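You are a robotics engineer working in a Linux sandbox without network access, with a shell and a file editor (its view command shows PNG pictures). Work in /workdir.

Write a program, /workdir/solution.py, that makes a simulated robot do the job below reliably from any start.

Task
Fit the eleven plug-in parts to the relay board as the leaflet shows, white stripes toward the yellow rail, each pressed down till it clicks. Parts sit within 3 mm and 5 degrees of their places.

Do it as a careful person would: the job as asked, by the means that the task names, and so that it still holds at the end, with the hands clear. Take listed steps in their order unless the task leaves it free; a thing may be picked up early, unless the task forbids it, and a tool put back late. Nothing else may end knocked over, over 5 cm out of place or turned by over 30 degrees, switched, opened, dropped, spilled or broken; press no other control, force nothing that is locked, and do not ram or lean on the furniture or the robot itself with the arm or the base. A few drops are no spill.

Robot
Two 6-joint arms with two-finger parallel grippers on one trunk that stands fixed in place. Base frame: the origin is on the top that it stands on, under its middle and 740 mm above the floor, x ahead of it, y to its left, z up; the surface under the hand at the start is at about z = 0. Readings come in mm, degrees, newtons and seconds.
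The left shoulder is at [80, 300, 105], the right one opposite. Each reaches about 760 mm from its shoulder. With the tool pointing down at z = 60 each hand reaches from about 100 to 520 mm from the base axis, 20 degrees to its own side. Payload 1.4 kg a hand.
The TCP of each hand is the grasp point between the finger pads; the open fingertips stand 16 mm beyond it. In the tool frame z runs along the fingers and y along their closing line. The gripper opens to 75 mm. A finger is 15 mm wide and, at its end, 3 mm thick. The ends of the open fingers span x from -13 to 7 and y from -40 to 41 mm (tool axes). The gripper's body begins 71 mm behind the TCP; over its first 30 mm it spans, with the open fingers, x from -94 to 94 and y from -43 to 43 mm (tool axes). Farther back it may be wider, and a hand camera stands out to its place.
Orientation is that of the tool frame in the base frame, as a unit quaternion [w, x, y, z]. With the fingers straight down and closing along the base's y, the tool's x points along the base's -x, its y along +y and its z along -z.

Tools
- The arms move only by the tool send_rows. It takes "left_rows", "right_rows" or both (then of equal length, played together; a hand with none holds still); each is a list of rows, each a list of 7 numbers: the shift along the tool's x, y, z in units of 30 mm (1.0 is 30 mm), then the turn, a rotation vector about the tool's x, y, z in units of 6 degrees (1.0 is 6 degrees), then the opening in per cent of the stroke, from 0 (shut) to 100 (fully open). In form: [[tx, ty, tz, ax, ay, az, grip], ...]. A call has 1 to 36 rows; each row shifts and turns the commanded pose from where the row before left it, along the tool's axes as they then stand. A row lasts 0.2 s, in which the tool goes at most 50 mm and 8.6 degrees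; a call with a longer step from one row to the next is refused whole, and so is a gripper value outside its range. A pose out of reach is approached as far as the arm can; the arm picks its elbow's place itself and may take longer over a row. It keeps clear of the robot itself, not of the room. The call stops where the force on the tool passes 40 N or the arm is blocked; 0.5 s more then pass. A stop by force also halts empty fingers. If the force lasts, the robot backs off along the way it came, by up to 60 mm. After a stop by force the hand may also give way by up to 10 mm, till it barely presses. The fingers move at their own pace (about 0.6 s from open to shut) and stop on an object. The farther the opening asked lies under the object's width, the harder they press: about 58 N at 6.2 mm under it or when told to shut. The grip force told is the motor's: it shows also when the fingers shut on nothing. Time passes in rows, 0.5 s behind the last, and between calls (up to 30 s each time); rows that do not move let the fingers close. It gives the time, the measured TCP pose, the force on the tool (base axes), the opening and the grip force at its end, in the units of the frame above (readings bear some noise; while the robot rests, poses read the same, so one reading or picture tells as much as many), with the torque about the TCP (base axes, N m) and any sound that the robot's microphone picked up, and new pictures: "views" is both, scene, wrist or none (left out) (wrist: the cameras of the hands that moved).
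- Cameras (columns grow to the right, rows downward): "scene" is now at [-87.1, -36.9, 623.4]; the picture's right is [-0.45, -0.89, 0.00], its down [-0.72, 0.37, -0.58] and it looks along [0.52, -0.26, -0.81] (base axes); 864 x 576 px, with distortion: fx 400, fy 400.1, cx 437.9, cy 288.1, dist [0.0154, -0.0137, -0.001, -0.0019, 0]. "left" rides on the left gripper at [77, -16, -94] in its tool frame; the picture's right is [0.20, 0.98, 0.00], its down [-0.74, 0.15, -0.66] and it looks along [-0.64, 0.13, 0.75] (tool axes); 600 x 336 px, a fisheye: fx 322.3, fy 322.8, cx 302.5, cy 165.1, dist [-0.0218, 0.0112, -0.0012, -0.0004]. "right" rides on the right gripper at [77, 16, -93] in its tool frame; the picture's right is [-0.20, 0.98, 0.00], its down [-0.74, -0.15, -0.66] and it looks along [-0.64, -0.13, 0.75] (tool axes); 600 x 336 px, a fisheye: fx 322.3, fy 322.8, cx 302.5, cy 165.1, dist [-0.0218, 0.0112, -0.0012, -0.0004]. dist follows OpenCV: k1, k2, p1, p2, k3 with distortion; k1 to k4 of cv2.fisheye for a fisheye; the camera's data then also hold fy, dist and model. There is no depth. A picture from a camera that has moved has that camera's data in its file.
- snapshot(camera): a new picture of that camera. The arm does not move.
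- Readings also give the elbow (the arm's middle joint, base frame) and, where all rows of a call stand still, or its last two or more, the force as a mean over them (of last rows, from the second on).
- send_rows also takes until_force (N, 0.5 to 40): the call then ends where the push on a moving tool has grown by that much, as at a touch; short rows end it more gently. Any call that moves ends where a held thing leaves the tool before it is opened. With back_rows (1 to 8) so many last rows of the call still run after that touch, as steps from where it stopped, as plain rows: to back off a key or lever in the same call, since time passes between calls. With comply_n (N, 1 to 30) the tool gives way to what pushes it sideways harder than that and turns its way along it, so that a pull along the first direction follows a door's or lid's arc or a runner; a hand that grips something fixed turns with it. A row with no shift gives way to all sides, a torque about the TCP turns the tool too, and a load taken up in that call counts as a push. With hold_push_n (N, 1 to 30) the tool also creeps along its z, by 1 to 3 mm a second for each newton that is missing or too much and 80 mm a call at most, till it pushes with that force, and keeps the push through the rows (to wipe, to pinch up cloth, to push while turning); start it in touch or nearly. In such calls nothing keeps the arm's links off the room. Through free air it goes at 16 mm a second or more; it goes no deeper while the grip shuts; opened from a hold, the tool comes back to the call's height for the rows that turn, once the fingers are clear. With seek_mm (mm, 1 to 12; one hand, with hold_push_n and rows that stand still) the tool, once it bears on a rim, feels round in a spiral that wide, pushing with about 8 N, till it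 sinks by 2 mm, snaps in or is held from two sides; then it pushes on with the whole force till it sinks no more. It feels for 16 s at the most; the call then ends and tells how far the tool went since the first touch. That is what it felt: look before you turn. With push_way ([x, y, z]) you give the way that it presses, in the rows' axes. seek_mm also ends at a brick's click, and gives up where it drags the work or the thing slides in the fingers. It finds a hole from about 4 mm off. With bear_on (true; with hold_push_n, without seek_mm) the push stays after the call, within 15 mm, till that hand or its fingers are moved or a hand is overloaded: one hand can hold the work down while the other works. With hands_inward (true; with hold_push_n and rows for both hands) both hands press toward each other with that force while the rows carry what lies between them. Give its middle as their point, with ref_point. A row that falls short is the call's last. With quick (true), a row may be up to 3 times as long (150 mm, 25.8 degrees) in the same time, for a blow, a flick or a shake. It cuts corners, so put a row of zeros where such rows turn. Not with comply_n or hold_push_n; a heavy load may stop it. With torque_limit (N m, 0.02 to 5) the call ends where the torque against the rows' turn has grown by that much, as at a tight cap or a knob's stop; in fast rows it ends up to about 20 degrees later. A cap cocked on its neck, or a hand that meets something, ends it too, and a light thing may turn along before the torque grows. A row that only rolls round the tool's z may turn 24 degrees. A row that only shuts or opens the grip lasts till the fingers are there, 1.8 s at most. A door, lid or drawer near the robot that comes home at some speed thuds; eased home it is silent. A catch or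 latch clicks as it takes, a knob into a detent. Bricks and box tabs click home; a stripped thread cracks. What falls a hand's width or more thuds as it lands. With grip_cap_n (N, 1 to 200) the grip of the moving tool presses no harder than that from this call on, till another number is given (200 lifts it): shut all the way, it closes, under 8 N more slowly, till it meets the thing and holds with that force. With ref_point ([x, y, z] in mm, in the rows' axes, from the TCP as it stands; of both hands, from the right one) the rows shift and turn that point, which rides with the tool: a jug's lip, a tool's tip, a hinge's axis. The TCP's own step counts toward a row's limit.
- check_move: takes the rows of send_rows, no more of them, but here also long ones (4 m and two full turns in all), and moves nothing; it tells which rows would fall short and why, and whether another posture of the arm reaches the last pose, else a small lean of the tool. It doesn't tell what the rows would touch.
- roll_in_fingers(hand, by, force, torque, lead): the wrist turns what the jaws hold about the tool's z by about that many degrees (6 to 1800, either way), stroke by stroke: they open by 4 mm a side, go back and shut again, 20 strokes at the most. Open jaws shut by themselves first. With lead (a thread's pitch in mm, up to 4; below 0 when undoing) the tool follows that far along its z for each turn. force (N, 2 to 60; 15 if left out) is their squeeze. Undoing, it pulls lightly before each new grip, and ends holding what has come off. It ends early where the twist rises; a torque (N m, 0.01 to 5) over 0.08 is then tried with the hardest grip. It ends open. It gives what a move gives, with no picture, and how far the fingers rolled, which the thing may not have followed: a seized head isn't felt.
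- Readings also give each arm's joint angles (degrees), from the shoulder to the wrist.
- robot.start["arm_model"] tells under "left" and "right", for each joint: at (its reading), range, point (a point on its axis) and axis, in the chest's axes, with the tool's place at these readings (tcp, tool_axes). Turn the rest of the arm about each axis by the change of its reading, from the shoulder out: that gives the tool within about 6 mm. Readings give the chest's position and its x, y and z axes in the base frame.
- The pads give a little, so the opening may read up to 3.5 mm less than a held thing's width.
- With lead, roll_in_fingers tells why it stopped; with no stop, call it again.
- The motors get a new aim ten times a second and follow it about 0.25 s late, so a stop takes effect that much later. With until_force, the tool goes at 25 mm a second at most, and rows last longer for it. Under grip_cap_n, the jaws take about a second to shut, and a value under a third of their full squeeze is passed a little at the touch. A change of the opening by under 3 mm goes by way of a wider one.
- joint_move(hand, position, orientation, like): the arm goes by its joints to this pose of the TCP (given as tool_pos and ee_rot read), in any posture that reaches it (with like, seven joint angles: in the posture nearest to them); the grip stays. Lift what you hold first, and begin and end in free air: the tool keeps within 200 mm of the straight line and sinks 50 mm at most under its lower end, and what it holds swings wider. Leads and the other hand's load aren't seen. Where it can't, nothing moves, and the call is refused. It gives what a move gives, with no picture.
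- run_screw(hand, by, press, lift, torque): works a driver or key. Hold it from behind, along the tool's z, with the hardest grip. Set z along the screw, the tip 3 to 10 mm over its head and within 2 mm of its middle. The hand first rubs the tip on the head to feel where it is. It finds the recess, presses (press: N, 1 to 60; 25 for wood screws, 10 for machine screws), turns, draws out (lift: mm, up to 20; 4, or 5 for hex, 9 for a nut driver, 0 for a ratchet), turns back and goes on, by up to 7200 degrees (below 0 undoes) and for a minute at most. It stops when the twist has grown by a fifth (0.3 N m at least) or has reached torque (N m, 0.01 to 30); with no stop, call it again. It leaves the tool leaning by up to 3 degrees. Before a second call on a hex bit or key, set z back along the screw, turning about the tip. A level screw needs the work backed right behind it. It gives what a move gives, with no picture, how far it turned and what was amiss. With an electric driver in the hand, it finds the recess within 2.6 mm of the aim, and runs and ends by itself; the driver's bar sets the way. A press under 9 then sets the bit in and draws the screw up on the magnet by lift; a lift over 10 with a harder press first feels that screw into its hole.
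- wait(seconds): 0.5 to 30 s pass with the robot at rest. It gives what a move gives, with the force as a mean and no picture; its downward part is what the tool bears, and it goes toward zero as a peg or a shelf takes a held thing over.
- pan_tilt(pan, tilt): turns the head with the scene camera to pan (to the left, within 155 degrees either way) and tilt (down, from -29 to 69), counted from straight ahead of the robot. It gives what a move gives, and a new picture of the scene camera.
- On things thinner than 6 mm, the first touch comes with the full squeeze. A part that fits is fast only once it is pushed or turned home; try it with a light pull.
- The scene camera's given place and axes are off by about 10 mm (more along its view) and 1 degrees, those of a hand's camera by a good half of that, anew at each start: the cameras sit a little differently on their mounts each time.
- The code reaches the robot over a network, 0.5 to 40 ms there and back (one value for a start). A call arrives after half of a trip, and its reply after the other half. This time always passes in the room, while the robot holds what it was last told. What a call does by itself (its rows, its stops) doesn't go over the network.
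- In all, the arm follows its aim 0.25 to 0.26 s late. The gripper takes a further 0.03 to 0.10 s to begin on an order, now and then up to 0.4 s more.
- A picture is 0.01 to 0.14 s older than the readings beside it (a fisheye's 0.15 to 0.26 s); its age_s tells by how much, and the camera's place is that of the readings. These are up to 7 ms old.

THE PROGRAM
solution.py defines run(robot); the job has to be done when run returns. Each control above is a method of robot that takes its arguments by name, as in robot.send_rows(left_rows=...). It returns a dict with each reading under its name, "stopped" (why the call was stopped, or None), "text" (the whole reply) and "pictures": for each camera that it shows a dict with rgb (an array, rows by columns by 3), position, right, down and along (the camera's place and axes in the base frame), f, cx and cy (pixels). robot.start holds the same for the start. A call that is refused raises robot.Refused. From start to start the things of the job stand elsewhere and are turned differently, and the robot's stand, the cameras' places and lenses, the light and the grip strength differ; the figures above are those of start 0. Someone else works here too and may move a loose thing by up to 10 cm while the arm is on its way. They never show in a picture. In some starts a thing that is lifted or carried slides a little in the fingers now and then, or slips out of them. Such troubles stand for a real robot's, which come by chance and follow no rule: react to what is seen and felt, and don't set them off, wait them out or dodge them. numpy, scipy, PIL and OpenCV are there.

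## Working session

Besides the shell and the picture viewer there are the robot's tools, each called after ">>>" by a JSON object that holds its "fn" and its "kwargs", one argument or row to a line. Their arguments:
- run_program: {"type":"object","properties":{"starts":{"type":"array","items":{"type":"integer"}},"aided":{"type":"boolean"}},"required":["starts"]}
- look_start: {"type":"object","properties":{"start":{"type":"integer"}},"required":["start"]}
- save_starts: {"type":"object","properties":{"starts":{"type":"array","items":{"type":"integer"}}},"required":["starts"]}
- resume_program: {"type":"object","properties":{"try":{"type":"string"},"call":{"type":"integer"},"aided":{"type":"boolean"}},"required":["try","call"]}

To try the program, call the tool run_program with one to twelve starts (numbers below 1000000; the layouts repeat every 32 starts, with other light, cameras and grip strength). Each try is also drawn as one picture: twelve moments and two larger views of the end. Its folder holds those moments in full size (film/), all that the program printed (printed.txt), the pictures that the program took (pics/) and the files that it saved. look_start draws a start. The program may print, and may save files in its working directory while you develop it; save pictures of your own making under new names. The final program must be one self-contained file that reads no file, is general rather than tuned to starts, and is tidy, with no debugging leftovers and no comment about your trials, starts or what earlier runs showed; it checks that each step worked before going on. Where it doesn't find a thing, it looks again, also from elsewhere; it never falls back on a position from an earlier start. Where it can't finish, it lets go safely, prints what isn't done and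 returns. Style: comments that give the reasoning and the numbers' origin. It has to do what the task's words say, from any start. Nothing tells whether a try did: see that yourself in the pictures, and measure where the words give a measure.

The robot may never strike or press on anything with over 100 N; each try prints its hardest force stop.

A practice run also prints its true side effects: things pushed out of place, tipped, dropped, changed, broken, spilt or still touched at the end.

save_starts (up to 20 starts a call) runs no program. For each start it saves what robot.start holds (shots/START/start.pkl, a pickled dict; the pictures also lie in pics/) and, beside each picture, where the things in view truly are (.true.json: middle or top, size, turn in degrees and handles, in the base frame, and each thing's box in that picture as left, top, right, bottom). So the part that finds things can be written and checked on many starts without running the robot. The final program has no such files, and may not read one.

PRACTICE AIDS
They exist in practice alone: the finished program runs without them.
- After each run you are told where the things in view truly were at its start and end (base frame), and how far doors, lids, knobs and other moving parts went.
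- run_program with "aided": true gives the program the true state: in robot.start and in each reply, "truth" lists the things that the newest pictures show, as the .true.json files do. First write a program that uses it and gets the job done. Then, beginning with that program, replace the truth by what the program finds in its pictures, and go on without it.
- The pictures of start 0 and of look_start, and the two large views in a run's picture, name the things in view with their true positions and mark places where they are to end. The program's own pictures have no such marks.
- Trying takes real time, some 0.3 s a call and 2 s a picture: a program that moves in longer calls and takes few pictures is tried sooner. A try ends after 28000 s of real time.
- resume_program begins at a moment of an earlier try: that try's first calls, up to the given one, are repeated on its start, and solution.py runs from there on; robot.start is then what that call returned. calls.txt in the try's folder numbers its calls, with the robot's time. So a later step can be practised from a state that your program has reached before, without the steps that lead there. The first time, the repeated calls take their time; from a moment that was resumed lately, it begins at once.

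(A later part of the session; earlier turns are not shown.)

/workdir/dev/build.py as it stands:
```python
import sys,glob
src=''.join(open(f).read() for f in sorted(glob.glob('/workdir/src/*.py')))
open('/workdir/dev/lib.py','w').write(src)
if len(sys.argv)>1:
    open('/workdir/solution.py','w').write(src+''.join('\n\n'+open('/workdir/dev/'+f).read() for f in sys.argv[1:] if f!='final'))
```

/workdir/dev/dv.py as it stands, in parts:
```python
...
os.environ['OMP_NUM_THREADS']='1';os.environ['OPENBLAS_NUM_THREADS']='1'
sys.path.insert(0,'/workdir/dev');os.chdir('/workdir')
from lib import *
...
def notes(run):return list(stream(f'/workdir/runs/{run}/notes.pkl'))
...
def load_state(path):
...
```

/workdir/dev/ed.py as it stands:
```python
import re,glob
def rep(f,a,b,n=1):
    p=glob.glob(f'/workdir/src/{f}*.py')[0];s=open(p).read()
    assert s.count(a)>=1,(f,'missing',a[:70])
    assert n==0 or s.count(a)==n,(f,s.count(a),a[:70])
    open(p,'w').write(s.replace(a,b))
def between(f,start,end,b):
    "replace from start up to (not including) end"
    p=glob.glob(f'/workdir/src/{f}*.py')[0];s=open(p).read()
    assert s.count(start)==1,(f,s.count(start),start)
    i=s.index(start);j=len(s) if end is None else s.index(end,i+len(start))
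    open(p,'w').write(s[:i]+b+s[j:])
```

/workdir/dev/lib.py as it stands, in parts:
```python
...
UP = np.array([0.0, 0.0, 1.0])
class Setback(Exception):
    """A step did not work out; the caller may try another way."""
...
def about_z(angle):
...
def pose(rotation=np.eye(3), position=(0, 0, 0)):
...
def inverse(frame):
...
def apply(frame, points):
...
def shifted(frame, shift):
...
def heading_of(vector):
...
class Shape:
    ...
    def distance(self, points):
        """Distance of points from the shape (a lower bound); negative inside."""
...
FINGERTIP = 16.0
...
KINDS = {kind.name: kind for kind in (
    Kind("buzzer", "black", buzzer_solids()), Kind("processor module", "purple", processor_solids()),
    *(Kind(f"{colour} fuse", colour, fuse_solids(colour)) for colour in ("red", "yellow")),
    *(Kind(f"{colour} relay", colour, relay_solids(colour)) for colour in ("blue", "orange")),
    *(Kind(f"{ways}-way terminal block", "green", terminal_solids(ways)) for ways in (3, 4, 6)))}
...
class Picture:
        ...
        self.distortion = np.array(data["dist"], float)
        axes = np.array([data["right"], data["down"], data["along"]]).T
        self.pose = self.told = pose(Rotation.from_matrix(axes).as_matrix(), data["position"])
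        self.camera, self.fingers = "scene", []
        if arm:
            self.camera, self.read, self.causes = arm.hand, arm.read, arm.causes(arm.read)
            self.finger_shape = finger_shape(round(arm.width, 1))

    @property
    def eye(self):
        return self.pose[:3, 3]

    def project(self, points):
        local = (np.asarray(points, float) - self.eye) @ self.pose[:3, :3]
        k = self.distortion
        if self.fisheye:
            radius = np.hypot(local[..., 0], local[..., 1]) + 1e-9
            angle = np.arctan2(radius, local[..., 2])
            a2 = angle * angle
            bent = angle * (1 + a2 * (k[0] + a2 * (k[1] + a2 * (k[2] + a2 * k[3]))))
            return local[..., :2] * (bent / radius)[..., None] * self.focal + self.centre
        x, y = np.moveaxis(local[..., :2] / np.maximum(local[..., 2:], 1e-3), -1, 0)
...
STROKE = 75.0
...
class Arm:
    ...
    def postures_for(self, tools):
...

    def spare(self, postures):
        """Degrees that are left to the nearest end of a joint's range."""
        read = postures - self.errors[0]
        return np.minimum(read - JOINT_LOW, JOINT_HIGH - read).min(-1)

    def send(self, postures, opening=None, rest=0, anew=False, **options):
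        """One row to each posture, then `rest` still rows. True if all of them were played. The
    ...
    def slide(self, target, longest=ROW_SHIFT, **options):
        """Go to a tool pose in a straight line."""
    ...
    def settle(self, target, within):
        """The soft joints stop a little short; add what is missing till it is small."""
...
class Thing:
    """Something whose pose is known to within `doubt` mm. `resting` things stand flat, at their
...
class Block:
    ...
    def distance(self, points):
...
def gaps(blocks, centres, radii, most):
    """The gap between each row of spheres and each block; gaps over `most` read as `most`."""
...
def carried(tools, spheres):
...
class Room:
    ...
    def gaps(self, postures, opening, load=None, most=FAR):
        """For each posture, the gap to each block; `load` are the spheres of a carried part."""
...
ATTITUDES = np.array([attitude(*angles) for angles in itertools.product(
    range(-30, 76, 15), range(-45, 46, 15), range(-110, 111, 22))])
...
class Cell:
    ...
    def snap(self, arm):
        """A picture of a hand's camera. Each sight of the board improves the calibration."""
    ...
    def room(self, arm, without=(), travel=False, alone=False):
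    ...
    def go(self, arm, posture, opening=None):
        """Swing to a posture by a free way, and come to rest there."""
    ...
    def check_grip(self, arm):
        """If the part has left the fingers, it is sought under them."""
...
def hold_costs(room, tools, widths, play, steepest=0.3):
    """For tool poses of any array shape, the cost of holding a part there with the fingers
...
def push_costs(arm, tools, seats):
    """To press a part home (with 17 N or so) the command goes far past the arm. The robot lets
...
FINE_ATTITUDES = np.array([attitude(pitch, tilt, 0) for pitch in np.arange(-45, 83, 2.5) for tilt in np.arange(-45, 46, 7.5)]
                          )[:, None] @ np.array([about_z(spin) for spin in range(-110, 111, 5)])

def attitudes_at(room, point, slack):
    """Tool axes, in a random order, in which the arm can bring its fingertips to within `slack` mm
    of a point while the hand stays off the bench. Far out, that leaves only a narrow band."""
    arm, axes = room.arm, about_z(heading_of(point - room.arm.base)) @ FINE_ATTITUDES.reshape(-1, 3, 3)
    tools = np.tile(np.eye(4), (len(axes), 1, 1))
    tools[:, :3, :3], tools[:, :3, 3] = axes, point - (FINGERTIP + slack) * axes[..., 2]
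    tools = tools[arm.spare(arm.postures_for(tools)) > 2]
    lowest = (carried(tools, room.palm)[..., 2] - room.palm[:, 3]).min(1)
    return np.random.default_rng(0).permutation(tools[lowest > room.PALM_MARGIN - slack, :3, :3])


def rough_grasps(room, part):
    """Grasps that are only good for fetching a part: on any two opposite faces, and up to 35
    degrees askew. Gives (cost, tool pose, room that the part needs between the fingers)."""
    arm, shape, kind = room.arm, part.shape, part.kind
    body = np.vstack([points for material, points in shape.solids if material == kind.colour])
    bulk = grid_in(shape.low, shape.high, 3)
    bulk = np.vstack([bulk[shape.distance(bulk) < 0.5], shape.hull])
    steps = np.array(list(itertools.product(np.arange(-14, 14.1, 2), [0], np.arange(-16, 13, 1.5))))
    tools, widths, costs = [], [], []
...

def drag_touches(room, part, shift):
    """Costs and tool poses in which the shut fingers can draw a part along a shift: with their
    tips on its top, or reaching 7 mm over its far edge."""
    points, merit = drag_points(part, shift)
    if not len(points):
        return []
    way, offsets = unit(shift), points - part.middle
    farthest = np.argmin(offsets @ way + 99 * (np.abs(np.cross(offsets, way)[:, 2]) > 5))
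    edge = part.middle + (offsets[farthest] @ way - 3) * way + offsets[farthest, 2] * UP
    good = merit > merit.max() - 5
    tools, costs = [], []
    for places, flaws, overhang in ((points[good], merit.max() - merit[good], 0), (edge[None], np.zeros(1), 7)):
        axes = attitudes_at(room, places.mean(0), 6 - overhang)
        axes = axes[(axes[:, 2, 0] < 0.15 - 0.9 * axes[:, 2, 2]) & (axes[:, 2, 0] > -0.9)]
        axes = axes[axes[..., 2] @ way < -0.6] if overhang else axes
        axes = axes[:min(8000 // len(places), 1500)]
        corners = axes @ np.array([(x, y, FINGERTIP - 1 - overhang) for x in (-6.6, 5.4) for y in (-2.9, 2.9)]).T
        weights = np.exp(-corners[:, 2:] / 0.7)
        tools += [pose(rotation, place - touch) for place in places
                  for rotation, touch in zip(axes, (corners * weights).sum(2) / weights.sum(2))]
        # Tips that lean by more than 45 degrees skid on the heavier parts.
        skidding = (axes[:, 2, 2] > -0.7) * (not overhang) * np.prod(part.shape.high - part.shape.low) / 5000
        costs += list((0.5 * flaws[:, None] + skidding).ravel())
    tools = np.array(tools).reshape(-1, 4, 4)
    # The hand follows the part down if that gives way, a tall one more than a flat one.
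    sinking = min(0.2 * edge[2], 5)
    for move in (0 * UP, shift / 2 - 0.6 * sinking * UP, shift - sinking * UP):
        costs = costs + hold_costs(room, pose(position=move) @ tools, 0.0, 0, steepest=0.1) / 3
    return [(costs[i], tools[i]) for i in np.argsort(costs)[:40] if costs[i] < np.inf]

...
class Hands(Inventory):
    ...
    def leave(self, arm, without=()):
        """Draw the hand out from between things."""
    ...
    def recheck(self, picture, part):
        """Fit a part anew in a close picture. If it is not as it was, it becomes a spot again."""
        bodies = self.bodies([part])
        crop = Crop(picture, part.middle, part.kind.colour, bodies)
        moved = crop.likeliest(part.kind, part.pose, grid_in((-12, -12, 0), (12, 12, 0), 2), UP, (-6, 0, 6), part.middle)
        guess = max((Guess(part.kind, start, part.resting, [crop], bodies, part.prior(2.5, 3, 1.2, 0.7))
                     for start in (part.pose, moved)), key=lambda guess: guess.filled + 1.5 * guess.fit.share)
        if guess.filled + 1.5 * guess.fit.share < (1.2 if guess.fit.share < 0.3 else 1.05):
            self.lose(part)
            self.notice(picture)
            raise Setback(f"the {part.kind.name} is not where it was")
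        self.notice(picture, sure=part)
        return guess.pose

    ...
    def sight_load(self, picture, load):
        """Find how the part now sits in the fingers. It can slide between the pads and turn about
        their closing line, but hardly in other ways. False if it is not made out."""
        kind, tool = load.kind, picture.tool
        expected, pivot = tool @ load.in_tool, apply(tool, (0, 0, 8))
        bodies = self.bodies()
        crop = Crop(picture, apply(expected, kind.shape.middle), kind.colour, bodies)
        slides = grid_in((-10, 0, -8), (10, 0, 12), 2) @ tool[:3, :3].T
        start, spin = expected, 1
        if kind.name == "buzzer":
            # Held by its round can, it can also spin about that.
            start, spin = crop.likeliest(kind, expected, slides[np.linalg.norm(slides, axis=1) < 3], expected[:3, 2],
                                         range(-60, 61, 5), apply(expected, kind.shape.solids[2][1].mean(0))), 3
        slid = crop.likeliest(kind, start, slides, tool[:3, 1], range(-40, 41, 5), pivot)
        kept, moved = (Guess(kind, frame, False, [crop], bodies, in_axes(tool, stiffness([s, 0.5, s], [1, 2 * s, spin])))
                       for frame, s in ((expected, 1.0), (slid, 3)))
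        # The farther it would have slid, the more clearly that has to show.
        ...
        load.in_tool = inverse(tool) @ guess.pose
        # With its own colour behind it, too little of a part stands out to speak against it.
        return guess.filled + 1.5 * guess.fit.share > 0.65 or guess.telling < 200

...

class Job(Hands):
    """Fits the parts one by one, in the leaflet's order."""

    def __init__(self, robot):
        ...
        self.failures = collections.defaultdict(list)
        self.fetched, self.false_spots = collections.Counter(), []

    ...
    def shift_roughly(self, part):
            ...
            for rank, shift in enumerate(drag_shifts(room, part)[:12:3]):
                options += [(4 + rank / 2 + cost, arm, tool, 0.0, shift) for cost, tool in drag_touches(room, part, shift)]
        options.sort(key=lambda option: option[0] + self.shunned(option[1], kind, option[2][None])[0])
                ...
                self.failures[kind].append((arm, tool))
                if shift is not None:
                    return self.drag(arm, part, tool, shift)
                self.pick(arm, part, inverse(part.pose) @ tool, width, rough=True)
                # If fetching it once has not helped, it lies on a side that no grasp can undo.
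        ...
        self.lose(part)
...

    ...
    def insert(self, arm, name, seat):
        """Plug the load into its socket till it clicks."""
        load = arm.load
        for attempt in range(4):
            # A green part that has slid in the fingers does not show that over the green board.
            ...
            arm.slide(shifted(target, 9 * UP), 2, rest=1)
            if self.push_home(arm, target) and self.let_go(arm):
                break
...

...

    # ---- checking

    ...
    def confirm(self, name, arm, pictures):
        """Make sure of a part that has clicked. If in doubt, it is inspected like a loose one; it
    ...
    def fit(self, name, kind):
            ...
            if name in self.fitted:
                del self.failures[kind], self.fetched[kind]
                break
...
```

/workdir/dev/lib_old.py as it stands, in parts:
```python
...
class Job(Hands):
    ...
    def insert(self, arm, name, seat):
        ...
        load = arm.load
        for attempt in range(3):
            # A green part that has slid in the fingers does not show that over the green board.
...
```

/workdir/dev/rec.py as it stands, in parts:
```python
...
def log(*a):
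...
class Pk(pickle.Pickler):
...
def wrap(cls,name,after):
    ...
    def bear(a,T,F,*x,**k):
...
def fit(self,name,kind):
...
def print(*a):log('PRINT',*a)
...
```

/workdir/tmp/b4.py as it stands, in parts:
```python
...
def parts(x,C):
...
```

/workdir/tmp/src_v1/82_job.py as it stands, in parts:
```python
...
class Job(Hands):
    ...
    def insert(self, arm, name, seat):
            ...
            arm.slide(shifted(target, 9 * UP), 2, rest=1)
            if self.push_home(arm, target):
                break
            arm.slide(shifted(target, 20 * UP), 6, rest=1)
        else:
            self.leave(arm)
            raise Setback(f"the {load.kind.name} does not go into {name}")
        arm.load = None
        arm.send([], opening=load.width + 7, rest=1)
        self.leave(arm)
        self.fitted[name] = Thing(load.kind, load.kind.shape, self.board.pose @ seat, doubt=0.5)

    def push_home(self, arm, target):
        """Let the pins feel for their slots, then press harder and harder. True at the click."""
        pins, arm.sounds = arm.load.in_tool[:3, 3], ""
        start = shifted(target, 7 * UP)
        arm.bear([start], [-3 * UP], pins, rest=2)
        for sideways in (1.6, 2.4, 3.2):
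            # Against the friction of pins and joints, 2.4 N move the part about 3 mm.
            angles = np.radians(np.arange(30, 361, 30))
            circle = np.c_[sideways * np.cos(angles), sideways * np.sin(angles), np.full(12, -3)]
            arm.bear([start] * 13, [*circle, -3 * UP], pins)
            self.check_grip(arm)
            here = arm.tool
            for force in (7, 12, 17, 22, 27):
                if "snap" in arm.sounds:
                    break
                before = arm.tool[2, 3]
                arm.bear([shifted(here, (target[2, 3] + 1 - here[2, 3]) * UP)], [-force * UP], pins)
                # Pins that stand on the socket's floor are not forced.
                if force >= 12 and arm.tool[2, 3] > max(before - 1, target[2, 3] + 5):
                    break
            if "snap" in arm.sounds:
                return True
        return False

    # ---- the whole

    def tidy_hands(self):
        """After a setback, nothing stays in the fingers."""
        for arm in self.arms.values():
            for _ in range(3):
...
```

```bash
cd /workdir; export OMP_NUM_THREADS=1 OPENBLAS_NUM_THREADS=1; cat > tmp/ed1.py <<'EOF'
import sys;sys.path.insert(0,'/workdir/dev')
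from ed import *
rep('82','for attempt in range(4):','for attempt in range(3):')
between('82','''            if self.push_home(arm, target) and self.let_go(arm):''','''    # ---- checking''','''            if self.push_home(arm, target):
                break
            arm.slide(shifted(target, 20 * UP), 6, rest=1)
            arm.settle(shifted(target, 20 * UP), 6)
        else:
            self.leave(arm)
            raise Setback(f"the {load.kind.name} does not go into {name}")
        part = self.let_go(arm, self.board.pose @ seat)
        if not arm.has_clicked:
            self.press_on(arm, part)
        if not arm.has_clicked:
            raise Setback(f"the {load.kind.name} does not click in {name}")
        self.parts.remove(part)
        self.fitted[name] = part
        self.confirm(name, arm, [self.snap(arm)])

    def push_home(self, arm, target):
        """Let the pins feel for their slots, then press harder and harder. True at the click, or
        if the part has gone all the way in without one."""
        pins, arm.sounds = arm.load.in_tool[:3, 3], ""
        start = shifted(target, 7 * UP)
        arm.bear([start], [-3 * UP], pins, rest=2)
        for sideways in (1.6, 2.4, 3.2):
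            # Against the friction of pins and joints, 2.4 N move the part about 3 mm.
            angles = np.radians(np.arange(30, 361, 30))
            circle = np.c_[sideways * np.cos(angles), sideways * np.sin(angles), np.full(12, -3)]
            arm.bear([start] * 13, [*circle, -3 * UP], pins)
            self.check_grip(arm)
            here, heights = arm.tool, [(arm.tool - target)[2, 3]]
            # What sinks past the seat without a click is beside the socket.
            if heights[0] < -2.5 and "snap" not in arm.sounds:
                break
            for force in PRESSES:
                if "snap" in arm.sounds:
                    break
                arm.bear([shifted(here, (1 - heights[0]) * UP)], [-force * UP], pins)
                heights.append((arm.tool - target)[2, 3])
                # Pins that stand on the socket's floor are not forced.
                if force >= 12 and heights[-1] > max(heights[-2] - 1, 5):
                    break
            if "snap" in arm.sounds or len(heights) > 3 and heights[3] < 2:
                return True
        return False

    def let_go(self, arm, frame):
        """Leave the load in its socket. A terminal block's catch holds only a few newtons, so the
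        fingers open while they still bear on it."""
        load, here = arm.load, arm.tool
        arm.bear([here], [-3 * UP], load.in_tool[:3, 3])
        arm.load, arm.opening = None, load.width + 7
        arm.bear([here], [-1 * UP], load.in_tool[:3, 3])
        self.leave(arm)
        self.parts.append(Thing(load.kind, load.kind.shape, frame, doubt=0.5))
        return self.parts[-1]

    def press_on(self, arm, part):
        """Held two degrees askew, a part does not catch, or springs out again. Let go, it levels
        itself in its socket, and the shut fingertips can press it home."""
        top = apply(part.pose, (0, 1.5, part.shape.high[2]))
        axes = about_z(heading_of(top - arm.base)) @ ATTITUDES
        tools = np.array([pose(rotation, top - touch) for rotation, touch in zip(axes, first_touch(axes))])
        costs = hold_costs(self.room(arm, [part]), tools, 0.0, 0) + push_costs(arm, tools, part.pose[None])
        tool = tools[np.argmin(costs + np.abs(arm.postures_for(tools) - arm.posture).max(1) / 200)]
        self.go(arm, arm.postures_for(shifted(tool, 25 * UP)), 0)
        arm.slide(shifted(tool, 7 * UP), 10, rest=1)
        arm.settle(shifted(tool, 5 * UP), 1.0)
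        for force in (3, *PRESSES):
            if not arm.has_clicked and arm.tool[2, 3] > tool[2, 3] - 8:
                arm.bear([tool], [-force * UP], apply(inverse(tool), top))
        arm.slide(shifted(tool, 35 * UP), 14, rest=1)
        arm.send([], opening=STROKE, rest=1)

''')
rep('82','''class Job(Hands):''','''# The steps of force, in N, with which a part is pressed. Terminal blocks click at 3 to 7 N,
# the others at 7 to 22 N; the robot stops at 40.
PRESSES = (7, 12, 17, 22, 27)


class Job(Hands):''')
rep('40','''    def spare(self, postures):''','''    @property
    def has_clicked(self):
        """A catch was heard to take, and not to let go since."""
        return self.sounds.rfind("snap") > self.sounds.rfind("pop")

    def spare(self, postures):''')
rep('72','''        corners = axes @ np.array([(x, y, FINGERTIP - 1 - overhang) for x in (-6.6, 5.4) for y in (-2.9, 2.9)]).T
        weights = np.exp(-corners[:, 2:] / 0.7)
        tools += [pose(rotation, place - touch) for place in places
                  for rotation, touch in zip(axes, (corners * weights).sum(2) / weights.sum(2))]
''','''        touches = first_touch(axes, overhang)
        tools += [pose(rotation, place - touch) for place in places for rotation, touch in zip(axes, touches)]
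''')
rep('72','''def drag_touches(''','''def first_touch(axes, overhang=0):
    """From the TCP to where shut fingers in these attitudes meet a level face, or an edge that
    their tips reach over."""
    corners = axes @ np.array([(x, y, FINGERTIP - 1 - overhang) for x in (-6.6, 5.4) for y in (-2.9, 2.9)]).T
    weights = np.exp(-corners[:, 2:] / 0.7)
    return (corners * weights).sum(2) / weights.sum(2)


def drag_touches(''')
between('72','''def attitudes_at(''','''def rough_grasps''','''def attitudes_at(room, point, slack):
    """Tool axes in which the arm can bring its fingertips to within `slack` mm of a point, with
    the rest of the hand clear of things; first, in a random order, those that need least slack."""
    arm, axes = room.arm, about_z(heading_of(point - room.arm.base)) @ FINE_ATTITUDES.reshape(-1, 3, 3)
    tools = np.tile(np.eye(4), (len(axes), 1, 1))
    tools[:, :3, :3], needs = axes, np.full(len(axes), np.inf)
    for short in np.linspace(slack, min(slack, 0), 4):
        tools[:, :3, 3] = point - (FINGERTIP + short) * axes[..., 2]
        needs[arm.spare(arm.postures_for(tools)) > 3] = short
    axes, tools, needs = (array[needs < np.inf] for array in (axes, tools, needs))
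    free = gaps(room.blocks, carried(tools, room.palm), room.palm[:, 3] + room.PALM_MARGIN, 1).min(1)
    needs = np.maximum(needs, -free)
    order = np.argsort(needs + np.random.default_rng(0).uniform(0, 4, len(needs)))
    return axes[order[needs[order] <= max(slack, 0)]]


''')
rep('78','''        if guess.filled + 1.5 * guess.fit.share < (1.2 if guess.fit.share < 0.3 else 1.05):''',
'''        # With its own colour behind it, too little of a part stands out to speak against it.
        if guess.filled + 1.5 * guess.fit.share < (0.65 if guess.telling < 200 else 1.2 if guess.fit.share < 0.3 else 1.05):''')
EOF
python3 tmp/ed1.py; python3 dev/build.py rec.py; cat > tmp/d8.py <<'EOF'
import sys;sys.path.insert(0,'/workdir/dev')
from dv import *
c=load_state('033_21/state443.pkl')[0];arm=c.arms['right'];k=KINDS['yellow fuse']
G=c.board.pose@inverse(pose(about_z(-45),(449.1,-187.4,0)))
sp=[s for s in c.spots if s.colour=='yellow'];room=c.room(arm,sp,alone=True)
N={n[0]:n for n in notes('033_start21') if n[3]=='part'}
for no in (58,61,64,67,70,73,77,80,83,86,89):
    p=Thing(k,k.shape,N[no][5],True,1);t=time.time();R=rough_grasps(room,p)
    print(no,p.middle,int(np.linalg.norm((p.middle-arm.base)[:2])),len(R),R and ('%.1f'%R[0][0],R[0][1][:3,2],R[0][1][:3,0],R[0][2]),'%.1f'%(time.time()-t))
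im=np.zeros((900,900,3),np.uint8)
xs,ys=np.meshgrid(np.arange(450,900,.5),np.arange(-550,-100,.5),indexing='ij')
for z,col in((2,(90,90,90)),(10,(0,160,0)),(25,(0,0,200)),(60,(200,100,0))):
    P=np.stack([xs,ys,0*xs+z],-1)
    for b in room.blocks[:-1]:im[b.distance(P)<0]=col
for no in (58,61,64,67,70,73,77,80,83,86,89):
    m=apply(N[no][5],k.shape.middle);cv2.circle(im,(int((m[1]+550)*2),int((m[0]-450)*2)),8,(0,255,255),1)
cv2.imwrite('tmp/m.png',im[::-1,::-1])
EOF
python3 tmp/d8.py
```

```text
58 [ 804.69 -331.56    4.73] 755 0 [] 0.2
61 [ 743.21 -328.32    4.71] 693 0 [] 0.4
64 [ 699.32 -293.59    4.44] 649 0 [] 1.2
67 [ 690.53 -287.91    4.59] 640 12 ('4.7', array([ 0.62,  0.26, -0.74]), array([-0.7 , -0.25, -0.67]), np.float64(32.0)) 1.7
70 [ 650.2  -245.63    4.8 ] 601 39 ('4.9', array([ 0.5 ,  0.3 , -0.81]), array([-0.76, -0.31, -0.58]), np.float64(36.0)) 2.0
73 [ 646.85 -217.16    4.81] 601 18 ('4.6', array([ 0.48,  0.32, -0.81]), array([-0.65, -0.49, -0.58]), np.float64(38.0)) 2.0
77 [ 652.63 -247.91    4.02] 603 25 ('5.0', array([ 0.5 ,  0.42, -0.76]), array([-0.56, -0.5 , -0.65]), np.float64(38.0)) 1.9
80 [ 647.46 -220.32    4.65] 601 16 ('4.5', array([ 0.53,  0.06, -0.84]), array([-0.84, -0.01, -0.54]), np.float64(32.0)) 2.1
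83 [ 642.54 -188.52    4.47] 601 33 ('4.2', array([ 0.53,  0.09, -0.84]), array([-0.84, -0.06, -0.54]), np.float64(32.0)) 1.9
86 [ 648.29 -219.73    4.6 ] 602 23 ('4.6', array([ 0.53,  0.06, -0.84]), array([-0.85,  0.07, -0.53]), np.float64(32.0)) 2.0
89 [ 657.54 -247.58    4.59] 608 41 ('4.6', array([ 0.56,  0.17, -0.81]), array([-0.75, -0.31, -0.58]), np.float64(30.0)) 1.7
```

View /workdir/tmp/m.png

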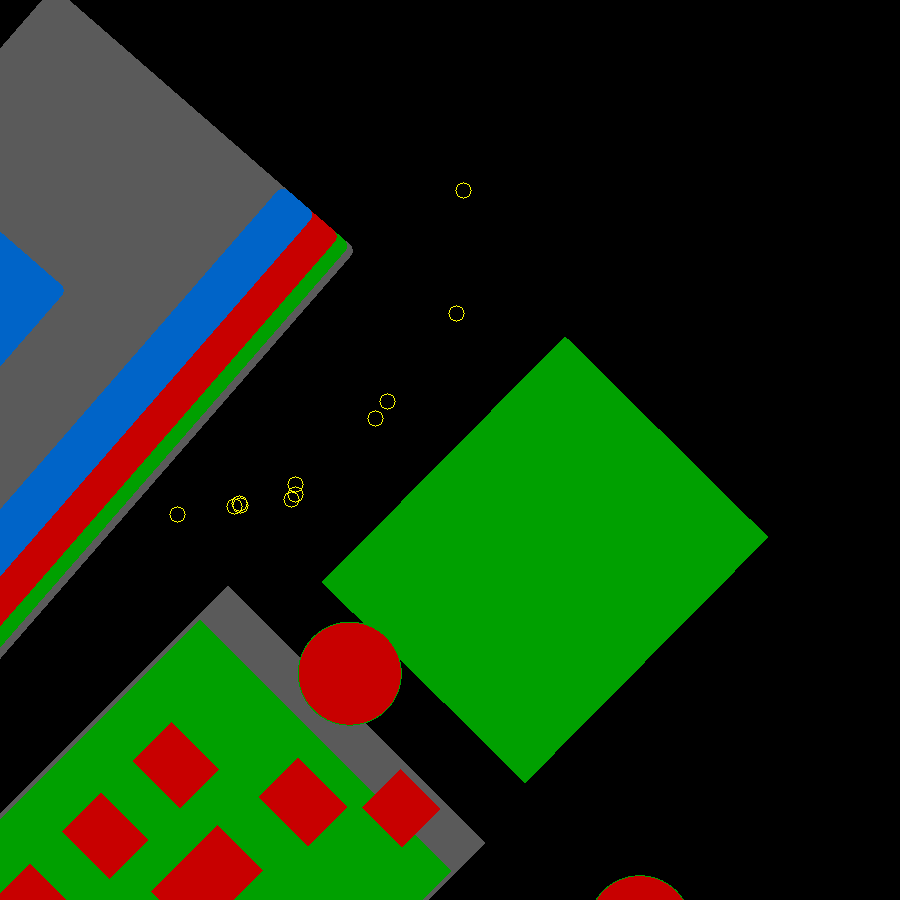

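```bash
cd /workdir; grep -n -A42 "^== F1 call" runs/033_start18/log.txt | cut -c1-230; ls runs/033_start18/state*
```

```text
38:== F1 call 185 pic 43 t 403 cpu 105
39-calibrated left 5 pic 49 [ 2.  4.  5.  6. 21.] [ 5.2  8.4 -3.7  0.2 -0.8 -2.7] [ 1.   1.8 -0.8  3.8 -2.1  2.6]
40-inspect 51 red [199.6 134.   12. ] -> red fuse [205.3 137.9   8.4] yaw 29 tilt 89 | true red fuse [205.0, 137.0, 5.0] -151.0 88
41-  recheck 52 [-1.2 -1.  -1.8  0.   0.5 -0. ] 0.91/0.94/811 red fuse [204.2 136.9   6.6] yaw 29 tilt 88 | true red fuse [205.0, 137.0, 5.0] -151.0 88
42-  picked 226 right  width 28.0 of 30.0 [ 0.   2.  14.2] [0.  1.  0.3]
43-  load 53 True [-0.3 -0.1 -0.1 -0.1 -1.2  0. ] 0.83/0.68/605 0.82/0.61/596
44-PRINT setback at F1: the red fuse cannot go anywhere as it is held
45-  approach 233 short 5.6 [-2.3  0.4  6.5]
46-  aside 235 {} [ 261.8 -412.2    5.3]
47-inspect 56 red [ 261.8 -412.2    5.3] -> red fuse [ 268.2 -414.1    4.3] yaw -120 tilt 88 | true red fuse [268.0, -414.0, 5.0] 59.0 88
48-  recheck 57 [ 0.2 -0.5  0.2 -0.2  0.1  0.1] 0.90/0.74/803 red fuse [ 268.4 -414.6    4.5] yaw -120 tilt 88 | true red fuse [268.0, -414.0, 5.0] 59.0 88
49-  picked 256 right rough width 29.7 of 32.0 [ 0.8  2.3 20.7] [-0.   1.   0.2]
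50-  approach 261 short 4.7 [ 0.  -0.8  5.3]
51-  aside 263 {'topple': False} [ 261.9 -408.6    4.2]
52-inspect 59 red [ 261.9 -408.6    4.2] -> red fuse [ 266.4 -411.     4.3] yaw 172 tilt 88 | true red fuse [267.0, -410.0, 5.0] -8.0 88
53-  recheck 60 [ 0.6  0.8  1.4 -0.1  0.1  0.4] 0.87/0.83/879 red fuse [ 267.  -410.1    5.8] yaw 172 tilt 87 | true red fuse [267.0, -410.0, 5.0] -8.0 88
54-  picked 280 right  width 29.1 of 30.0 [ 0.   0.  20.2] [ 0.   0.8 -0.6]
55-  load 61 True [-0.6  0.1 -1.1 -0.  -0.9 -0.1] 0.85/0.79/812 0.83/0.83/826
56-  load 62 True [-0.1 -0.1  0.4 -0.1 -1.3  0.1] 0.90/0.84/854 0.87/0.74/822
57-  load 63 True [-0.  -0.   0.2  0.  -0.7  0.1] 0.85/0.81/811 0.85/0.81/811
58-  push 295 red fuse True 3:5.5 o3:3.9 7:1.4 12:-2.7! end [-2.1 -2.8 -3.  -0.9  1.1  0.2] F [-1.   0.5 10.8] z [ 0.6  0.5 -0.6]
59-  seated 64 red fuse True 0.57/0.83/630 0.57/0.83/630
60-== F2 call 301 pic 64 t 652 cpu 169
61-inspect 66 yellow [ 636.6 -213.1   12. ] -> yellow fuse [ 641.6 -206.8    4.3] yaw -9 tilt 88 | true yellow fu [641.0, -206.0, 5.0] 170.0 88
62-inspect 68 blue [ 324.5 -263.5   12. ] -> blue relay [ 319.9 -268.3   18.7] yaw -178 tilt 1 | true blue rela [319.0, -268.0, 19.0] -178.0 0
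63-  recheck 69 [ 0.2 -0.6  0.4 -0.  -0.2  0.2] 1.00/0.67/1101 blue relay [ 320.1 -268.8   19.2] yaw -177 tilt 1 | true blue rela [319.0, -268.0, 19.0] -178.0 0
64-  picked 322 right rough width 20.3 of 22.0 [ 0.6 -0.8 10.9] [ 0.   0.1 -1. ]
65-  approach 326 short 6.4 [ 0.8 -1.4  6.9]
66-  aside 328 {'topple': False} [ 292.3 -325.2   20.5]
67-  recheck 70 [-0.5  0.4  0.6  0.  -0.1 -0.2] 0.91/0.89/848 yellow fuse [ 641.1 -206.4    4.9] yaw -9 tilt 88 | true yellow fu [641.0, -206.0, 5.0] 170.0 88
68-  dragged 343 right [-15.  26.   0.] [ 0.4  0.2 -0.9] [ 0.3 -0.9 -0.1] [ 13.6  47.9  56.8  54.8  -6.8 -94.7]
69-inspect 72 yellow [ 623.8 -186.1    4.3] -> yellow fuse [ 630.3 -186.2    4.3] yaw 170 tilt 88 | true yellow fu [630.0, -186.0, 5.0] 170.0 88
70-  recheck 73 [-0.5  0.9  0.6 -0.3  0.1 -0.1] 0.93/0.68/863 yellow fuse [ 629.8 -185.4    5. ] yaw 170 tilt 88 | true yellow fu [630.0, -186.0, 5.0] 170.0 88
71-  dragged 363 right [-15.  26.   0.] [ 0.5 -0.  -0.9] [-0.1  1.  -0.1] [11.4 42.4 67.2 45.8  5.9 90.8]
72-inspect 75 yellow [ 609.9 -160.3    4.3] -> yellow fuse [ 615.  -157.8    4.3] yaw -9 tilt 88 | true yellow fu [614.0, -158.0, 5.0] 171.0 88
73-  recheck 76 [-0.9 -0.3  0.9 -0.1 -0.2 -0.1] 0.94/0.82/731 yellow fuse [ 614.2 -158.1    5.2] yaw -9 tilt 88 | true yellow fu [614.0, -158.0, 5.0] 171.0 88
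74-  picked 380 right rough width 26.8 of 30.0 [-4.7 -0.4 14.2] [0.5 0.9 0. ]
75-   ! 381 {'stopped': '17 (right hand): the held thing left the tool; the commanded pose is now the mea', 'heard': 'thud'}
76- X 381 76 put_aside the yellow fuse has slipped out 0.94/0.82/731
77-PRINT setback at F2: the yellow fuse has slipped out
78-inspect 78 yellow [ 422.1 -490.5   12. ] -> yellow fuse [ 454.1 -504.2    4.3] yaw -35 tilt 88 | true yellow fu [454.0, -503.0, 5.0] 145.0 88
79-inspect 80 blue [ 452.1 -442.1   12. ] -> blue relay [ 452.9 -433.4   18.9] yaw 152 tilt 1 | true blue rela [452.0, -433.0, 19.0] 151.0 0
80-  recheck 81 [ 0.3  0.6  1.1  0.3  0.1 -0.3] 0.60/0.55/557 yellow fuse [ 454.5 -503.6    5.4] yaw -35 tilt 87 | true yellow fu [454.0, -503.0, 5.0] 145.0 88
runs/033_start18/state185.pkl
runs/033_start18/state228.pkl
runs/033_start18/state301.pkl
runs/033_start18/state36.pkl
runs/033_start18/state381.pkl
runs/033_start18/state445.pkl
runs/033_start18/state478.pkl
runs/033_start18/state523.pkl
runs/033_start18/state559.pkl
runs/033_start18/state603.pkl
runs/033_start18/state639.pkl
runs/033_start18/state876.pkl
runs/033_start18/state917.pkl
runs/033_start18/state98.pkl
```

```bash
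cd /workdir; export OMP_NUM_THREADS=1 OPENBLAS_NUM_THREADS=1; cat > tmp/ed1.py <<'EOF'
import sys;sys.path.insert(0,'/workdir/dev')
from ed import *
rep('82','''        self.fetched, self.false_spots = collections.Counter(), []''','''        self.fetched, self.dragged, self.false_spots = collections.Counter(), collections.Counter(), []''')
rep('82','''                options += [(4 + rank / 2 + cost, arm, tool, 0.0, shift) for cost, tool in drag_touches(room, part, shift)]''',
'''                # A drag only makes ready for a grasp, and each further one promises less.
                extra = 5 + (rank + self.dragged[kind]) / 2
                options += [(cost + extra, arm, tool, 0.0, shift) for cost, tool in drag_touches(room, part, shift)]''')
rep('82','''                if shift is not None:
''','''                if shift is not None:
                    self.dragged[kind] += 1
''')
rep('82','del self.failures[kind], self.fetched[kind]','del self.failures[kind], self.fetched[kind], self.dragged[kind]')
EOF
python3 tmp/ed1.py; cat >> dev/rec.py <<'EOF'
wrap(Job,'press_on',lambda s,r,a,part:log('  pressed on',s.robot.n,part.kind.name,a.has_clicked,a.sounds))
wrap(Job,'in_the_way',lambda s,r,*a:r and log('  in the way',s.robot.n,r.middle))
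EOF
python3 dev/build.py rec.py; python3 tmp/d7.py | grep -A1 rough | cut -c1-170
```

```text
21 yellow fuse 756 rough 0 [] 0.2
     [-65.   0.   0.] 23 ('8.7', array([ -3.94, -10.57,   7.59]), array([ 0.87, -0.18, -0.46]), array([ 0.05,  0.96, -0.29])) 10
--
18 processor module 745 rough 0 [] 0.2
     [-62.79 -16.82   0.  ] 40 ('5.6', array([21.16, -2.83, 11.48]), array([ 0.9 , -0.25, -0.37]), array([ 0.15,  0.95, -0.26])) 10
--
18 6-way terminal block 732 rough 0 [] 0.1
     [-30.   0.   0.] 40 ('5.2', array([22.94,  4.74, 12.43]), array([ 0.89,  0.12, -0.45]), array([ 0.07, -0.99, -0.12])) 10
--
29 blue relay 744 rough 0 [] 0.2
     [-45.96  45.96   0.  ] 40 ('5.2', array([ 16.5 , -16.44,  19.12]), array([ 0.85, -0.38, -0.37]), array([ 0.37,  0.92, -0.1 ])) 10
--
16 blue relay 736 rough 87 ('5.0', array([ 0.81, -0.31, -0.5 ]), array([-0.17,  0.69, -0.71]), np.float64(32.0)) 0.4
     [-62.79  16.82   0.  ] 40 ('5.1', array([22.29, -6.38, 13.21]), array([ 0.92, -0.07, -0.38]), array([-0.06, -1.  ,  0.03])) 10
--
10 processor module 733 rough 0 [] 0.4
     [-56.29 -32.5    0.  ] 40 ('5.8', array([23.75, 17.09, 10.26]), array([ 0.73,  0.58, -0.37]), array([ 0.6 , -0.79, -0.05])) 10
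--
30 yellow fuse 731 rough 0 [] 0.2
     [-45.96  45.96   0.  ] 40 ('6.3', array([ 19.67, -16.03,   5.94]), array([ 0.87, -0.25, -0.42]), array([-0.04,  0.82, -0.57])) 10
--
27 blue relay 726 rough 300 ('4.2', array([ 0.85, -0.25, -0.46]), array([-0.19,  0.67, -0.72]), np.float64(36.0)) 1.1
     [-62.79  16.82   0.  ] 40 ('5.1', array([22.36,  1.07, 18.53]), array([ 0.88,  0.14, -0.45]), array([ 0.1 , -0.99, -0.12])) 10
--
25 processor module 718 rough 0 [] 0.4
     [-45.96 -45.96   0.  ] 40 ('4.9', array([22.95, 18.47,  8.97]), array([ 0.84,  0.13, -0.52]), array([ 0.12, -0.99, -0.07])) 10
--
19 blue relay 716 rough 300 ('4.5', array([ 0.71, -0.53, -0.46]), array([ 0.01,  0.66, -0.75]), np.float64(40.0)) 1.0
     [-45.96 -45.96   0.  ] 40 ('4.9', array([18.19, 10.73, 17.03]), array([ 0.82,  0.12, -0.55]), array([ 0.14, -0.99, -0.  ])) 10
--
22 processor module 715 rough 300 ('3.7', array([ 0.74, -0.36, -0.57]), array([-0.28,  0.6 , -0.75]), np.float64(32.0)) 1.1
     [-62.79  16.82   0.  ] 40 ('5.0', array([ 26.77, -12.67,   9.88]), array([ 0.81, -0.38, -0.46]), array([ 0.35,  0.93, -0.14])) 10
--
15 yellow fuse 711 rough 0 [] 0.3
     [-56.29 -32.5    0.  ] 40 ('4.9', array([17.06,  8.95,  1.56]), array([ 0.8 ,  0.08, -0.59]), array([ 0.04, -1.  , -0.09])) 10
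--
2 6-way terminal block 707 rough 119 ('4.9', array([ 0.82,  0.07, -0.57]), array([-0.57,  0.21, -0.79]), np.float64(22.0)) 1.0
     [-62.79 -16.82   0.  ] 40 ('4.8', array([23.61,  1.3 , 11.03]), array([ 0.82,  0.08, -0.57]), array([ 0.14, -0.99,  0.07])) 10
```

>>> {"fn": "run_program", "kwargs": {
  "starts": [74,80,89,95],
  "aided": true
}}

```text
start 74: the program ran to its end; ended at 1250 s after 673 calls; force stops 0; side effects: none; picture: runs/036_start74/film.png
truly, at the start (base frame, mm): blue relay middle [202.0, 151.0, 19.0], turned -15.0 degrees; orange relay middle [115.0, 47.0, 19.0], turned 175.0 degrees; orange relay middle [252.0, 137.0, 19.0], turned 37.0 degrees; blue relay middle [511.0, -553.0, 19.0], turned -18.0 degrees; red fuse middle [333.0, -66.0, 9.0], turned 51.0 degrees; yellow fuse middle [386.0, -392.0, 5.0], turned 14.0 degrees; processor module middle [790.0, -233.0, 13.0], turned -108.0 degrees; plug-in buzzer middle [339.0, 140.0, 16.0], turned 139.0 degrees; three-way terminal block middle [419.0, -331.0, 13.0], turned 121.0 degrees; six-way terminal block middle [560.0, -484.0, 13.0], turned -140.0 degrees; four-way terminal block middle [336.0, 65.0, 13.0], turned 40.0 degrees; kitting block middle [633.0, -385.0, 6.0], turned -45.0 degrees; kitting block middle [227.0, -48.0, 6.0], turned -39.0 degrees; leaflet middle [656.0, -7.0, 133.0], turned -39.0 degrees
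truly, at the end (base frame, mm): blue relay middle [528.0, -201.0, 45.0], turned -45.0 degrees; orange relay middle [493.0, -166.0, 45.0], turned -45.0 degrees; orange relay middle [458.0, -131.0, 45.0], turned -45.0 degrees; blue relay middle [422.0, -95.0, 45.0], turned -45.0 degrees; red fuse middle [386.0, -132.0, 40.0], turned 135.0 degrees; yellow fuse middle [425.0, -172.0, 40.0], turned 135.0 degrees; processor module middle [470.0, -217.0, 39.0], turned -45.0 degrees; plug-in buzzer middle [510.0, -265.0, 41.0], turned -45.0 degrees; three-way terminal block middle [349.0, -168.0, 39.0], turned -45.0 degrees; six-way terminal block middle [392.0, -211.0, 39.0], turned -45.0 degrees; four-way terminal block middle [437.0, -256.0, 39.0], turned -45.0 degrees

start 80: the program ran to its end; ended at 1260 s after 680 calls; force stops 0; side effects: none; picture: runs/036_start80/film.png
truly, at the start (base frame, mm): blue relay middle [253.0, -223.0, 19.0], turned -109.0 degrees; orange relay middle [55.0, -66.0, 19.0], turned -156.0 degrees; orange relay middle [380.0, -55.0, 23.0], turned -141.0 degrees; blue relay middle [780.0, -455.0, 14.0], turned -128.0 degrees; red fuse middle [157.0, -128.0, 5.0], turned -176.0 degrees; yellow fuse middle [573.0, -514.0, 5.0], turned -106.0 degrees; processor module middle [575.0, -159.0, 13.0], turned 145.0 degrees; plug-in buzzer middle [125.0, 98.0, 16.0], turned 145.0 degrees; three-way terminal block middle [481.0, -418.0, 13.0], turned 127.0 degrees; six-way terminal block middle [386.0, -335.0, 13.0], turned -137.0 degrees; four-way terminal block middle [238.0, -131.0, 13.0], turned 62.0 degrees; kitting block middle [251.0, -4.0, 6.0], turned -45.0 degrees; leaflet middle [557.0, 82.0, 133.0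], turned -47.0 degrees
truly, at the end (base frame, mm): blue relay middle [422.0, -95.0, 45.0], turned -45.0 degrees; orange relay middle [457.0, -130.0, 45.0], turned -45.0 degrees; orange relay middle [493.0, -166.0, 45.0], turned -45.0 degrees; blue relay middle [529.0, -201.0, 45.0], turned -45.0 degrees; red fuse middle [385.0, -132.0, 40.0], turned 135.0 degrees; yellow fuse middle [425.0, -172.0, 40.0], turned 135.0 degrees; processor module middle [470.0, -217.0, 39.0], turned -45.0 degrees; plug-in buzzer middle [510.0, -265.0, 41.0], turned -46.0 degrees; three-way terminal block middle [349.0, -168.0, 39.0], turned -45.0 degrees; six-way terminal block middle [392.0, -211.0, 39.0], turned -45.0 degrees; four-way terminal block middle [437.0, -256.0, 39.0], turned -45.0 degrees

start 89: the program ran to its end; ended at 1287 s after 686 calls; force stops 0; side effects: none; picture: runs/036_start89/film.png
truly, at the start (base frame, mm): blue relay middle [459.0, -27.0, 19.0], turned -37.0 degrees; orange relay middle [102.0, 44.0, 19.0], turned 155.0 degrees; orange relay middle [156.0, -70.0, 11.0], turned 142.0 degrees; blue relay middle [555.0, -507.0, 19.0], turned -26.0 degrees; red fuse middle [333.0, 125.0, 5.0], turned 66.0 degrees; yellow fuse middle [671.0, -252.0, 5.0], turned 7.0 degrees; processor module middle [768.0, -425.0, 13.0], turned -156.0 degrees; plug-in buzzer middle [187.0, -105.0, 16.0], turned -97.0 degrees; three-way terminal block middle [463.0, -408.0, 13.0], turned -49.0 degrees; six-way terminal block middle [585.0, -288.0, 13.0], turned -44.0 degrees; four-way terminal block middle [379.0, -62.0, 17.0], turned -110.0 degrees; kitting block middle [633.0, -385.0, 6.0], turned -45.0 degrees; kitting block middle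 [251.0, -4.0, 6.0], turned -45.0 degrees; leaflet middle [619.0, 31.0, 133.0], turned -40.0 degrees
truly, at the end (base frame, mm): blue relay middle [422.0, -95.0, 45.0], turned -45.0 degrees; orange relay middle [493.0, -166.0, 45.0], turned -45.0 degrees; orange relay middle [457.0, -131.0, 45.0], turned -45.0 degrees; blue relay middle [528.0, -201.0, 45.0], turned -45.0 degrees; red fuse middle [385.0, -132.0, 40.0], turned 135.0 degrees; yellow fuse middle [425.0, -172.0, 40.0], turned 135.0 degrees; processor module middle [470.0, -217.0, 39.0], turned -45.0 degrees; plug-in buzzer middle [510.0, -265.0, 41.0], turned -45.0 degrees; three-way terminal block middle [349.0, -168.0, 39.0], turned -45.0 degrees; six-way terminal block middle [392.0, -211.0, 39.0], turned -46.0 degrees; four-way terminal block middle [437.0, -256.0, 39.0], turned -45.0 degrees

start 95: the program ran to its end; ended at 1478 s after 803 calls; force stops 0; side effects: none; picture: runs/036_start95/film.png
truly, at the start (base frame, mm): blue relay middle [218.0, -12.0, 19.0], turned 139.0 degrees; orange relay middle [160.0, -282.0, 19.0], turned 123.0 degrees; orange relay middle [267.0, -42.0, 19.0], turned 129.0 degrees; blue relay middle [497.0, -377.0, 19.0], turned -34.0 degrees; red fuse middle [195.0, -173.0, 5.0], turned -176.0 degrees; yellow fuse middle [544.0, -333.0, 12.0], turned -101.0 degrees; processor module middle [729.0, -391.0, 13.0], turned -165.0 degrees; plug-in buzzer middle [59.0, 82.0, 16.0], turned -41.0 degrees; three-way terminal block middle [439.0, -511.0, 13.0], turned -99.0 degrees; six-way terminal block middle [624.0, -371.0, 8.0], turned 87.0 degrees; four-way terminal block middle [356.0, -57.0, 13.0], turned -8.0 degrees; kitting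 block middle [562.0, -456.0, 6.0], turned -45.0 degrees; leaflet middle [620.0, -100.0, 133.0], turned -54.0 degrees; kitting block middle [128.0, -83.0, 6.0], turned -46.0 degrees
truly, at the end (base frame, mm): blue relay middle [458.0, -272.0, 45.0], turned -45.0 degrees; orange relay middle [387.0, -201.0, 45.0], turned -45.0 degrees; orange relay middle [422.0, -237.0, 45.0], turned -45.0 degrees; blue relay middle [351.0, -166.0, 45.0], turned -45.0 degrees; red fuse middle [315.0, -203.0, 40.0], turned -45.0 degrees; yellow fuse middle [354.0, -242.0, 40.0], turned 135.0 degrees; processor module middle [399.0, -288.0, 39.0], turned -44.0 degrees; plug-in buzzer middle [439.0, -336.0, 41.0], turned -45.0 degrees; three-way terminal block middle [279.0, -239.0, 39.0], turned -45.0 degrees; six-way terminal block middle [321.0, -281.0, 39.0], turned -45.0 degrees; four-way terminal block middle [366.0, -327.0, 39.0], turned -45.0 degrees
```

```bash
cd /workdir; dev/lg.sh 036_start74 036_start80 036_start89 036_start95
```

```text
#### 036_start74
calibrated right 7 pic 13 [1. 4. 1. 2. 2. 3. 0.] [  1.8 -12.
BZ1 c34 t88 calibrated left 5 pic 22 [0. 1. 1. 1. 2.] [  7.3 -12.8  -4.5
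pr 
U1 c93 t206    ! 110 {'stopped': '7 (right hand): the arm was blocked (hand on something outside); the commanded p'}
  dragged 116 right [-56.3 -32.5   0. ] [ 0.
  rough 131 right
  aside 139 {'topple': False} [ 101.1 -133.7   10.8]
pr 
F1 c179 t403 pr pr    ! 240 {'stopped': '3 (right hand): the arm was blocked; the commanded pose is now the measured one'}
  pressed on 255 red fuse False 
PRINT setback at F1: the red fuse does not click in F1
 X 258 55 recheck the red fuse is not where it was 0.60/0.22/280
 X 258 55 pick the red fuse is not where it was 0.60/0.22/280
PRINT setback at F1: the red fuse is not where it was
pr PRINT setback at F1: the red fuse cannot go anywhere as it is held
  aside 281 {} [  53.3 -138.3   11.2]
pr pr 
F2 c337 t660   rough 356 right
  aside 362 {'topple': False} [  46.9 -145.6    4.1]
pr 
K1 c396 t800 pr 
K2 c437 t872 pr 
K3 c489 t972 pr 
K4 c526 t1026 pr 
X1 c560 t1067 pr 
X2 c588 t1107 pr 
X3 c637 t1197 pr PRINT all eleven parts are fitted
end c257 t 
#### 036_start80
calibrated right 7 pic 13 [3. 2. 4. 4. 2. 1. 1.] [  8.7 -19.
BZ1 c35 t94 calibrated left 5 pic 22 [0. 2. 1. 0. 2.] [ 12.9 -22.1  -2. 
pr 
U1 c92 t210 pr pr 
F1 c158 t307   in the way 164 [ 265.6 -237.6   12. ]
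  in the way 176 [ 266.7 -239.6   19. ]
  rough 183 right
  aside 189 {'topple': False} [ 260.8 -468.4   17.3]
pr 
F2 c217 t453 pr PRINT setback at F2: the yellow fuse cannot go anywhere as it is held
  aside 242 {} [ 101.  -134.6    6. ]
pr pr 
K1 c306 t602 pr 
K2 c350 t673 pr 
K3 c385 t724 pr 
K4 c427 t783   dragged 455 right [-46. -46.   0.] [ 0.9  
  rough 475 right
  aside 482 {'topple': False} [  96.5 -126.8   11.4]
 X 483 101 inspect no free way 0.83/0.76/772
PRINT setback at K4: no free way
pr  X 516 108 recheck the blue relay is not where it was 0.17/0.48/292
 X 516 108 set_down the blue relay is not where it was 0.17/0.48/292
PRINT setback at K4: the blue relay is not where it was
pr 
X1 c569 t1082 pr 
X2 c614 t1167 pr 
X3 c642 t1207 pr PRINT all eleven parts are fitted
end c296 t 
#### 036_start89
calibrated right 7 pic 13 [0. 5. 2. 2. 1. 2. 0.] [ 9.8 -4.1 
BZ1 c37 t95 pr 
U1 c95 t187   dragged 117 right [-46. -46.   0.] [ 0.8  
  rough 133 right
  aside 140 {'topple': False} [ 150.1 -139.5   17.1]
pr 
F1 c181 t372 calibrated left 5 pic 48 [1. 2. 2. 2. 1.] [ 2.9 -3.7 -1.5 -0
pl pr 
F2 c258 t523   dragged 275 right [-15.  26.   0.] [ 0.5  
  dragged 298 right [-7.8 29.   0. ] [ 0.4  
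  rough 318 right
  aside 323 {'topple': False} [ 126.6 -135.2   -0.7]
pr pr 
K1 c382 t814 pr 
K2 c424 t879 pr pr 
K3 c482 t966 pr 
K4 c523 t1040 pr 
X1 c566 t1100 pr 
X2 c615 t1186 pr 
X3 c649 t1228 pr PRINT all eleven parts are fitted
end c303 t 
#### 036_start95
calibrated right 7 pic 13 [ 1. 11.  4.  3.  2.  3.  3.] [-20
BZ1 c34 t85 calibrated left 5 pic 22 [1. 1. 1. 2. 1.] [-25.6  10.7  -2.5
pr 
U1 c90 t201    ! 109 {'stopped': '4 (right hand): the held thing left the tool; the commanded pose is now the meas'}
 X 109 32 pick the processor module has slipped out 0.94/0.69/913
PRINT setback at U1: the processor module has slipped out
 X 129 38 recheck the processor module is not where it was -0.01/0.01/-5
 X 129 38 pick the processor module is not where it was -0.01/0.01/-5
PRINT setback at U1: the processor module is not where it was
  rough 155 right
  aside 162 {'topple': False} [ 265.1 -411.    11.2]
pr pr 
F1 c236 t535 pr pr 
F2 c297 t633 pr PRINT setback at F2: the yellow fuse cannot go anywhere as it is held
  aside 331 {} [ 261.9 -415.4   12.5]
pr pr 
K1 c395 t792 pr 
K2 c426 t834 pr 
K3 c461 t893 pr PRINT setback at K3: the orange relay has slipped out
 X 515 110 pick the fingers closed to 0.5 mm, not 22.0 0.80/0.14/597
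PRINT setback at K3: the fingers closed to 0.5 mm, not 22.0
pr pr 
K4 c590 t1136 pr 
X1 c624 t1180 pr 
X2 c666 t1249 pr pl pr 
X3 c767 t1424 pr PRINT all eleven parts are fitted
end c338 t 
```

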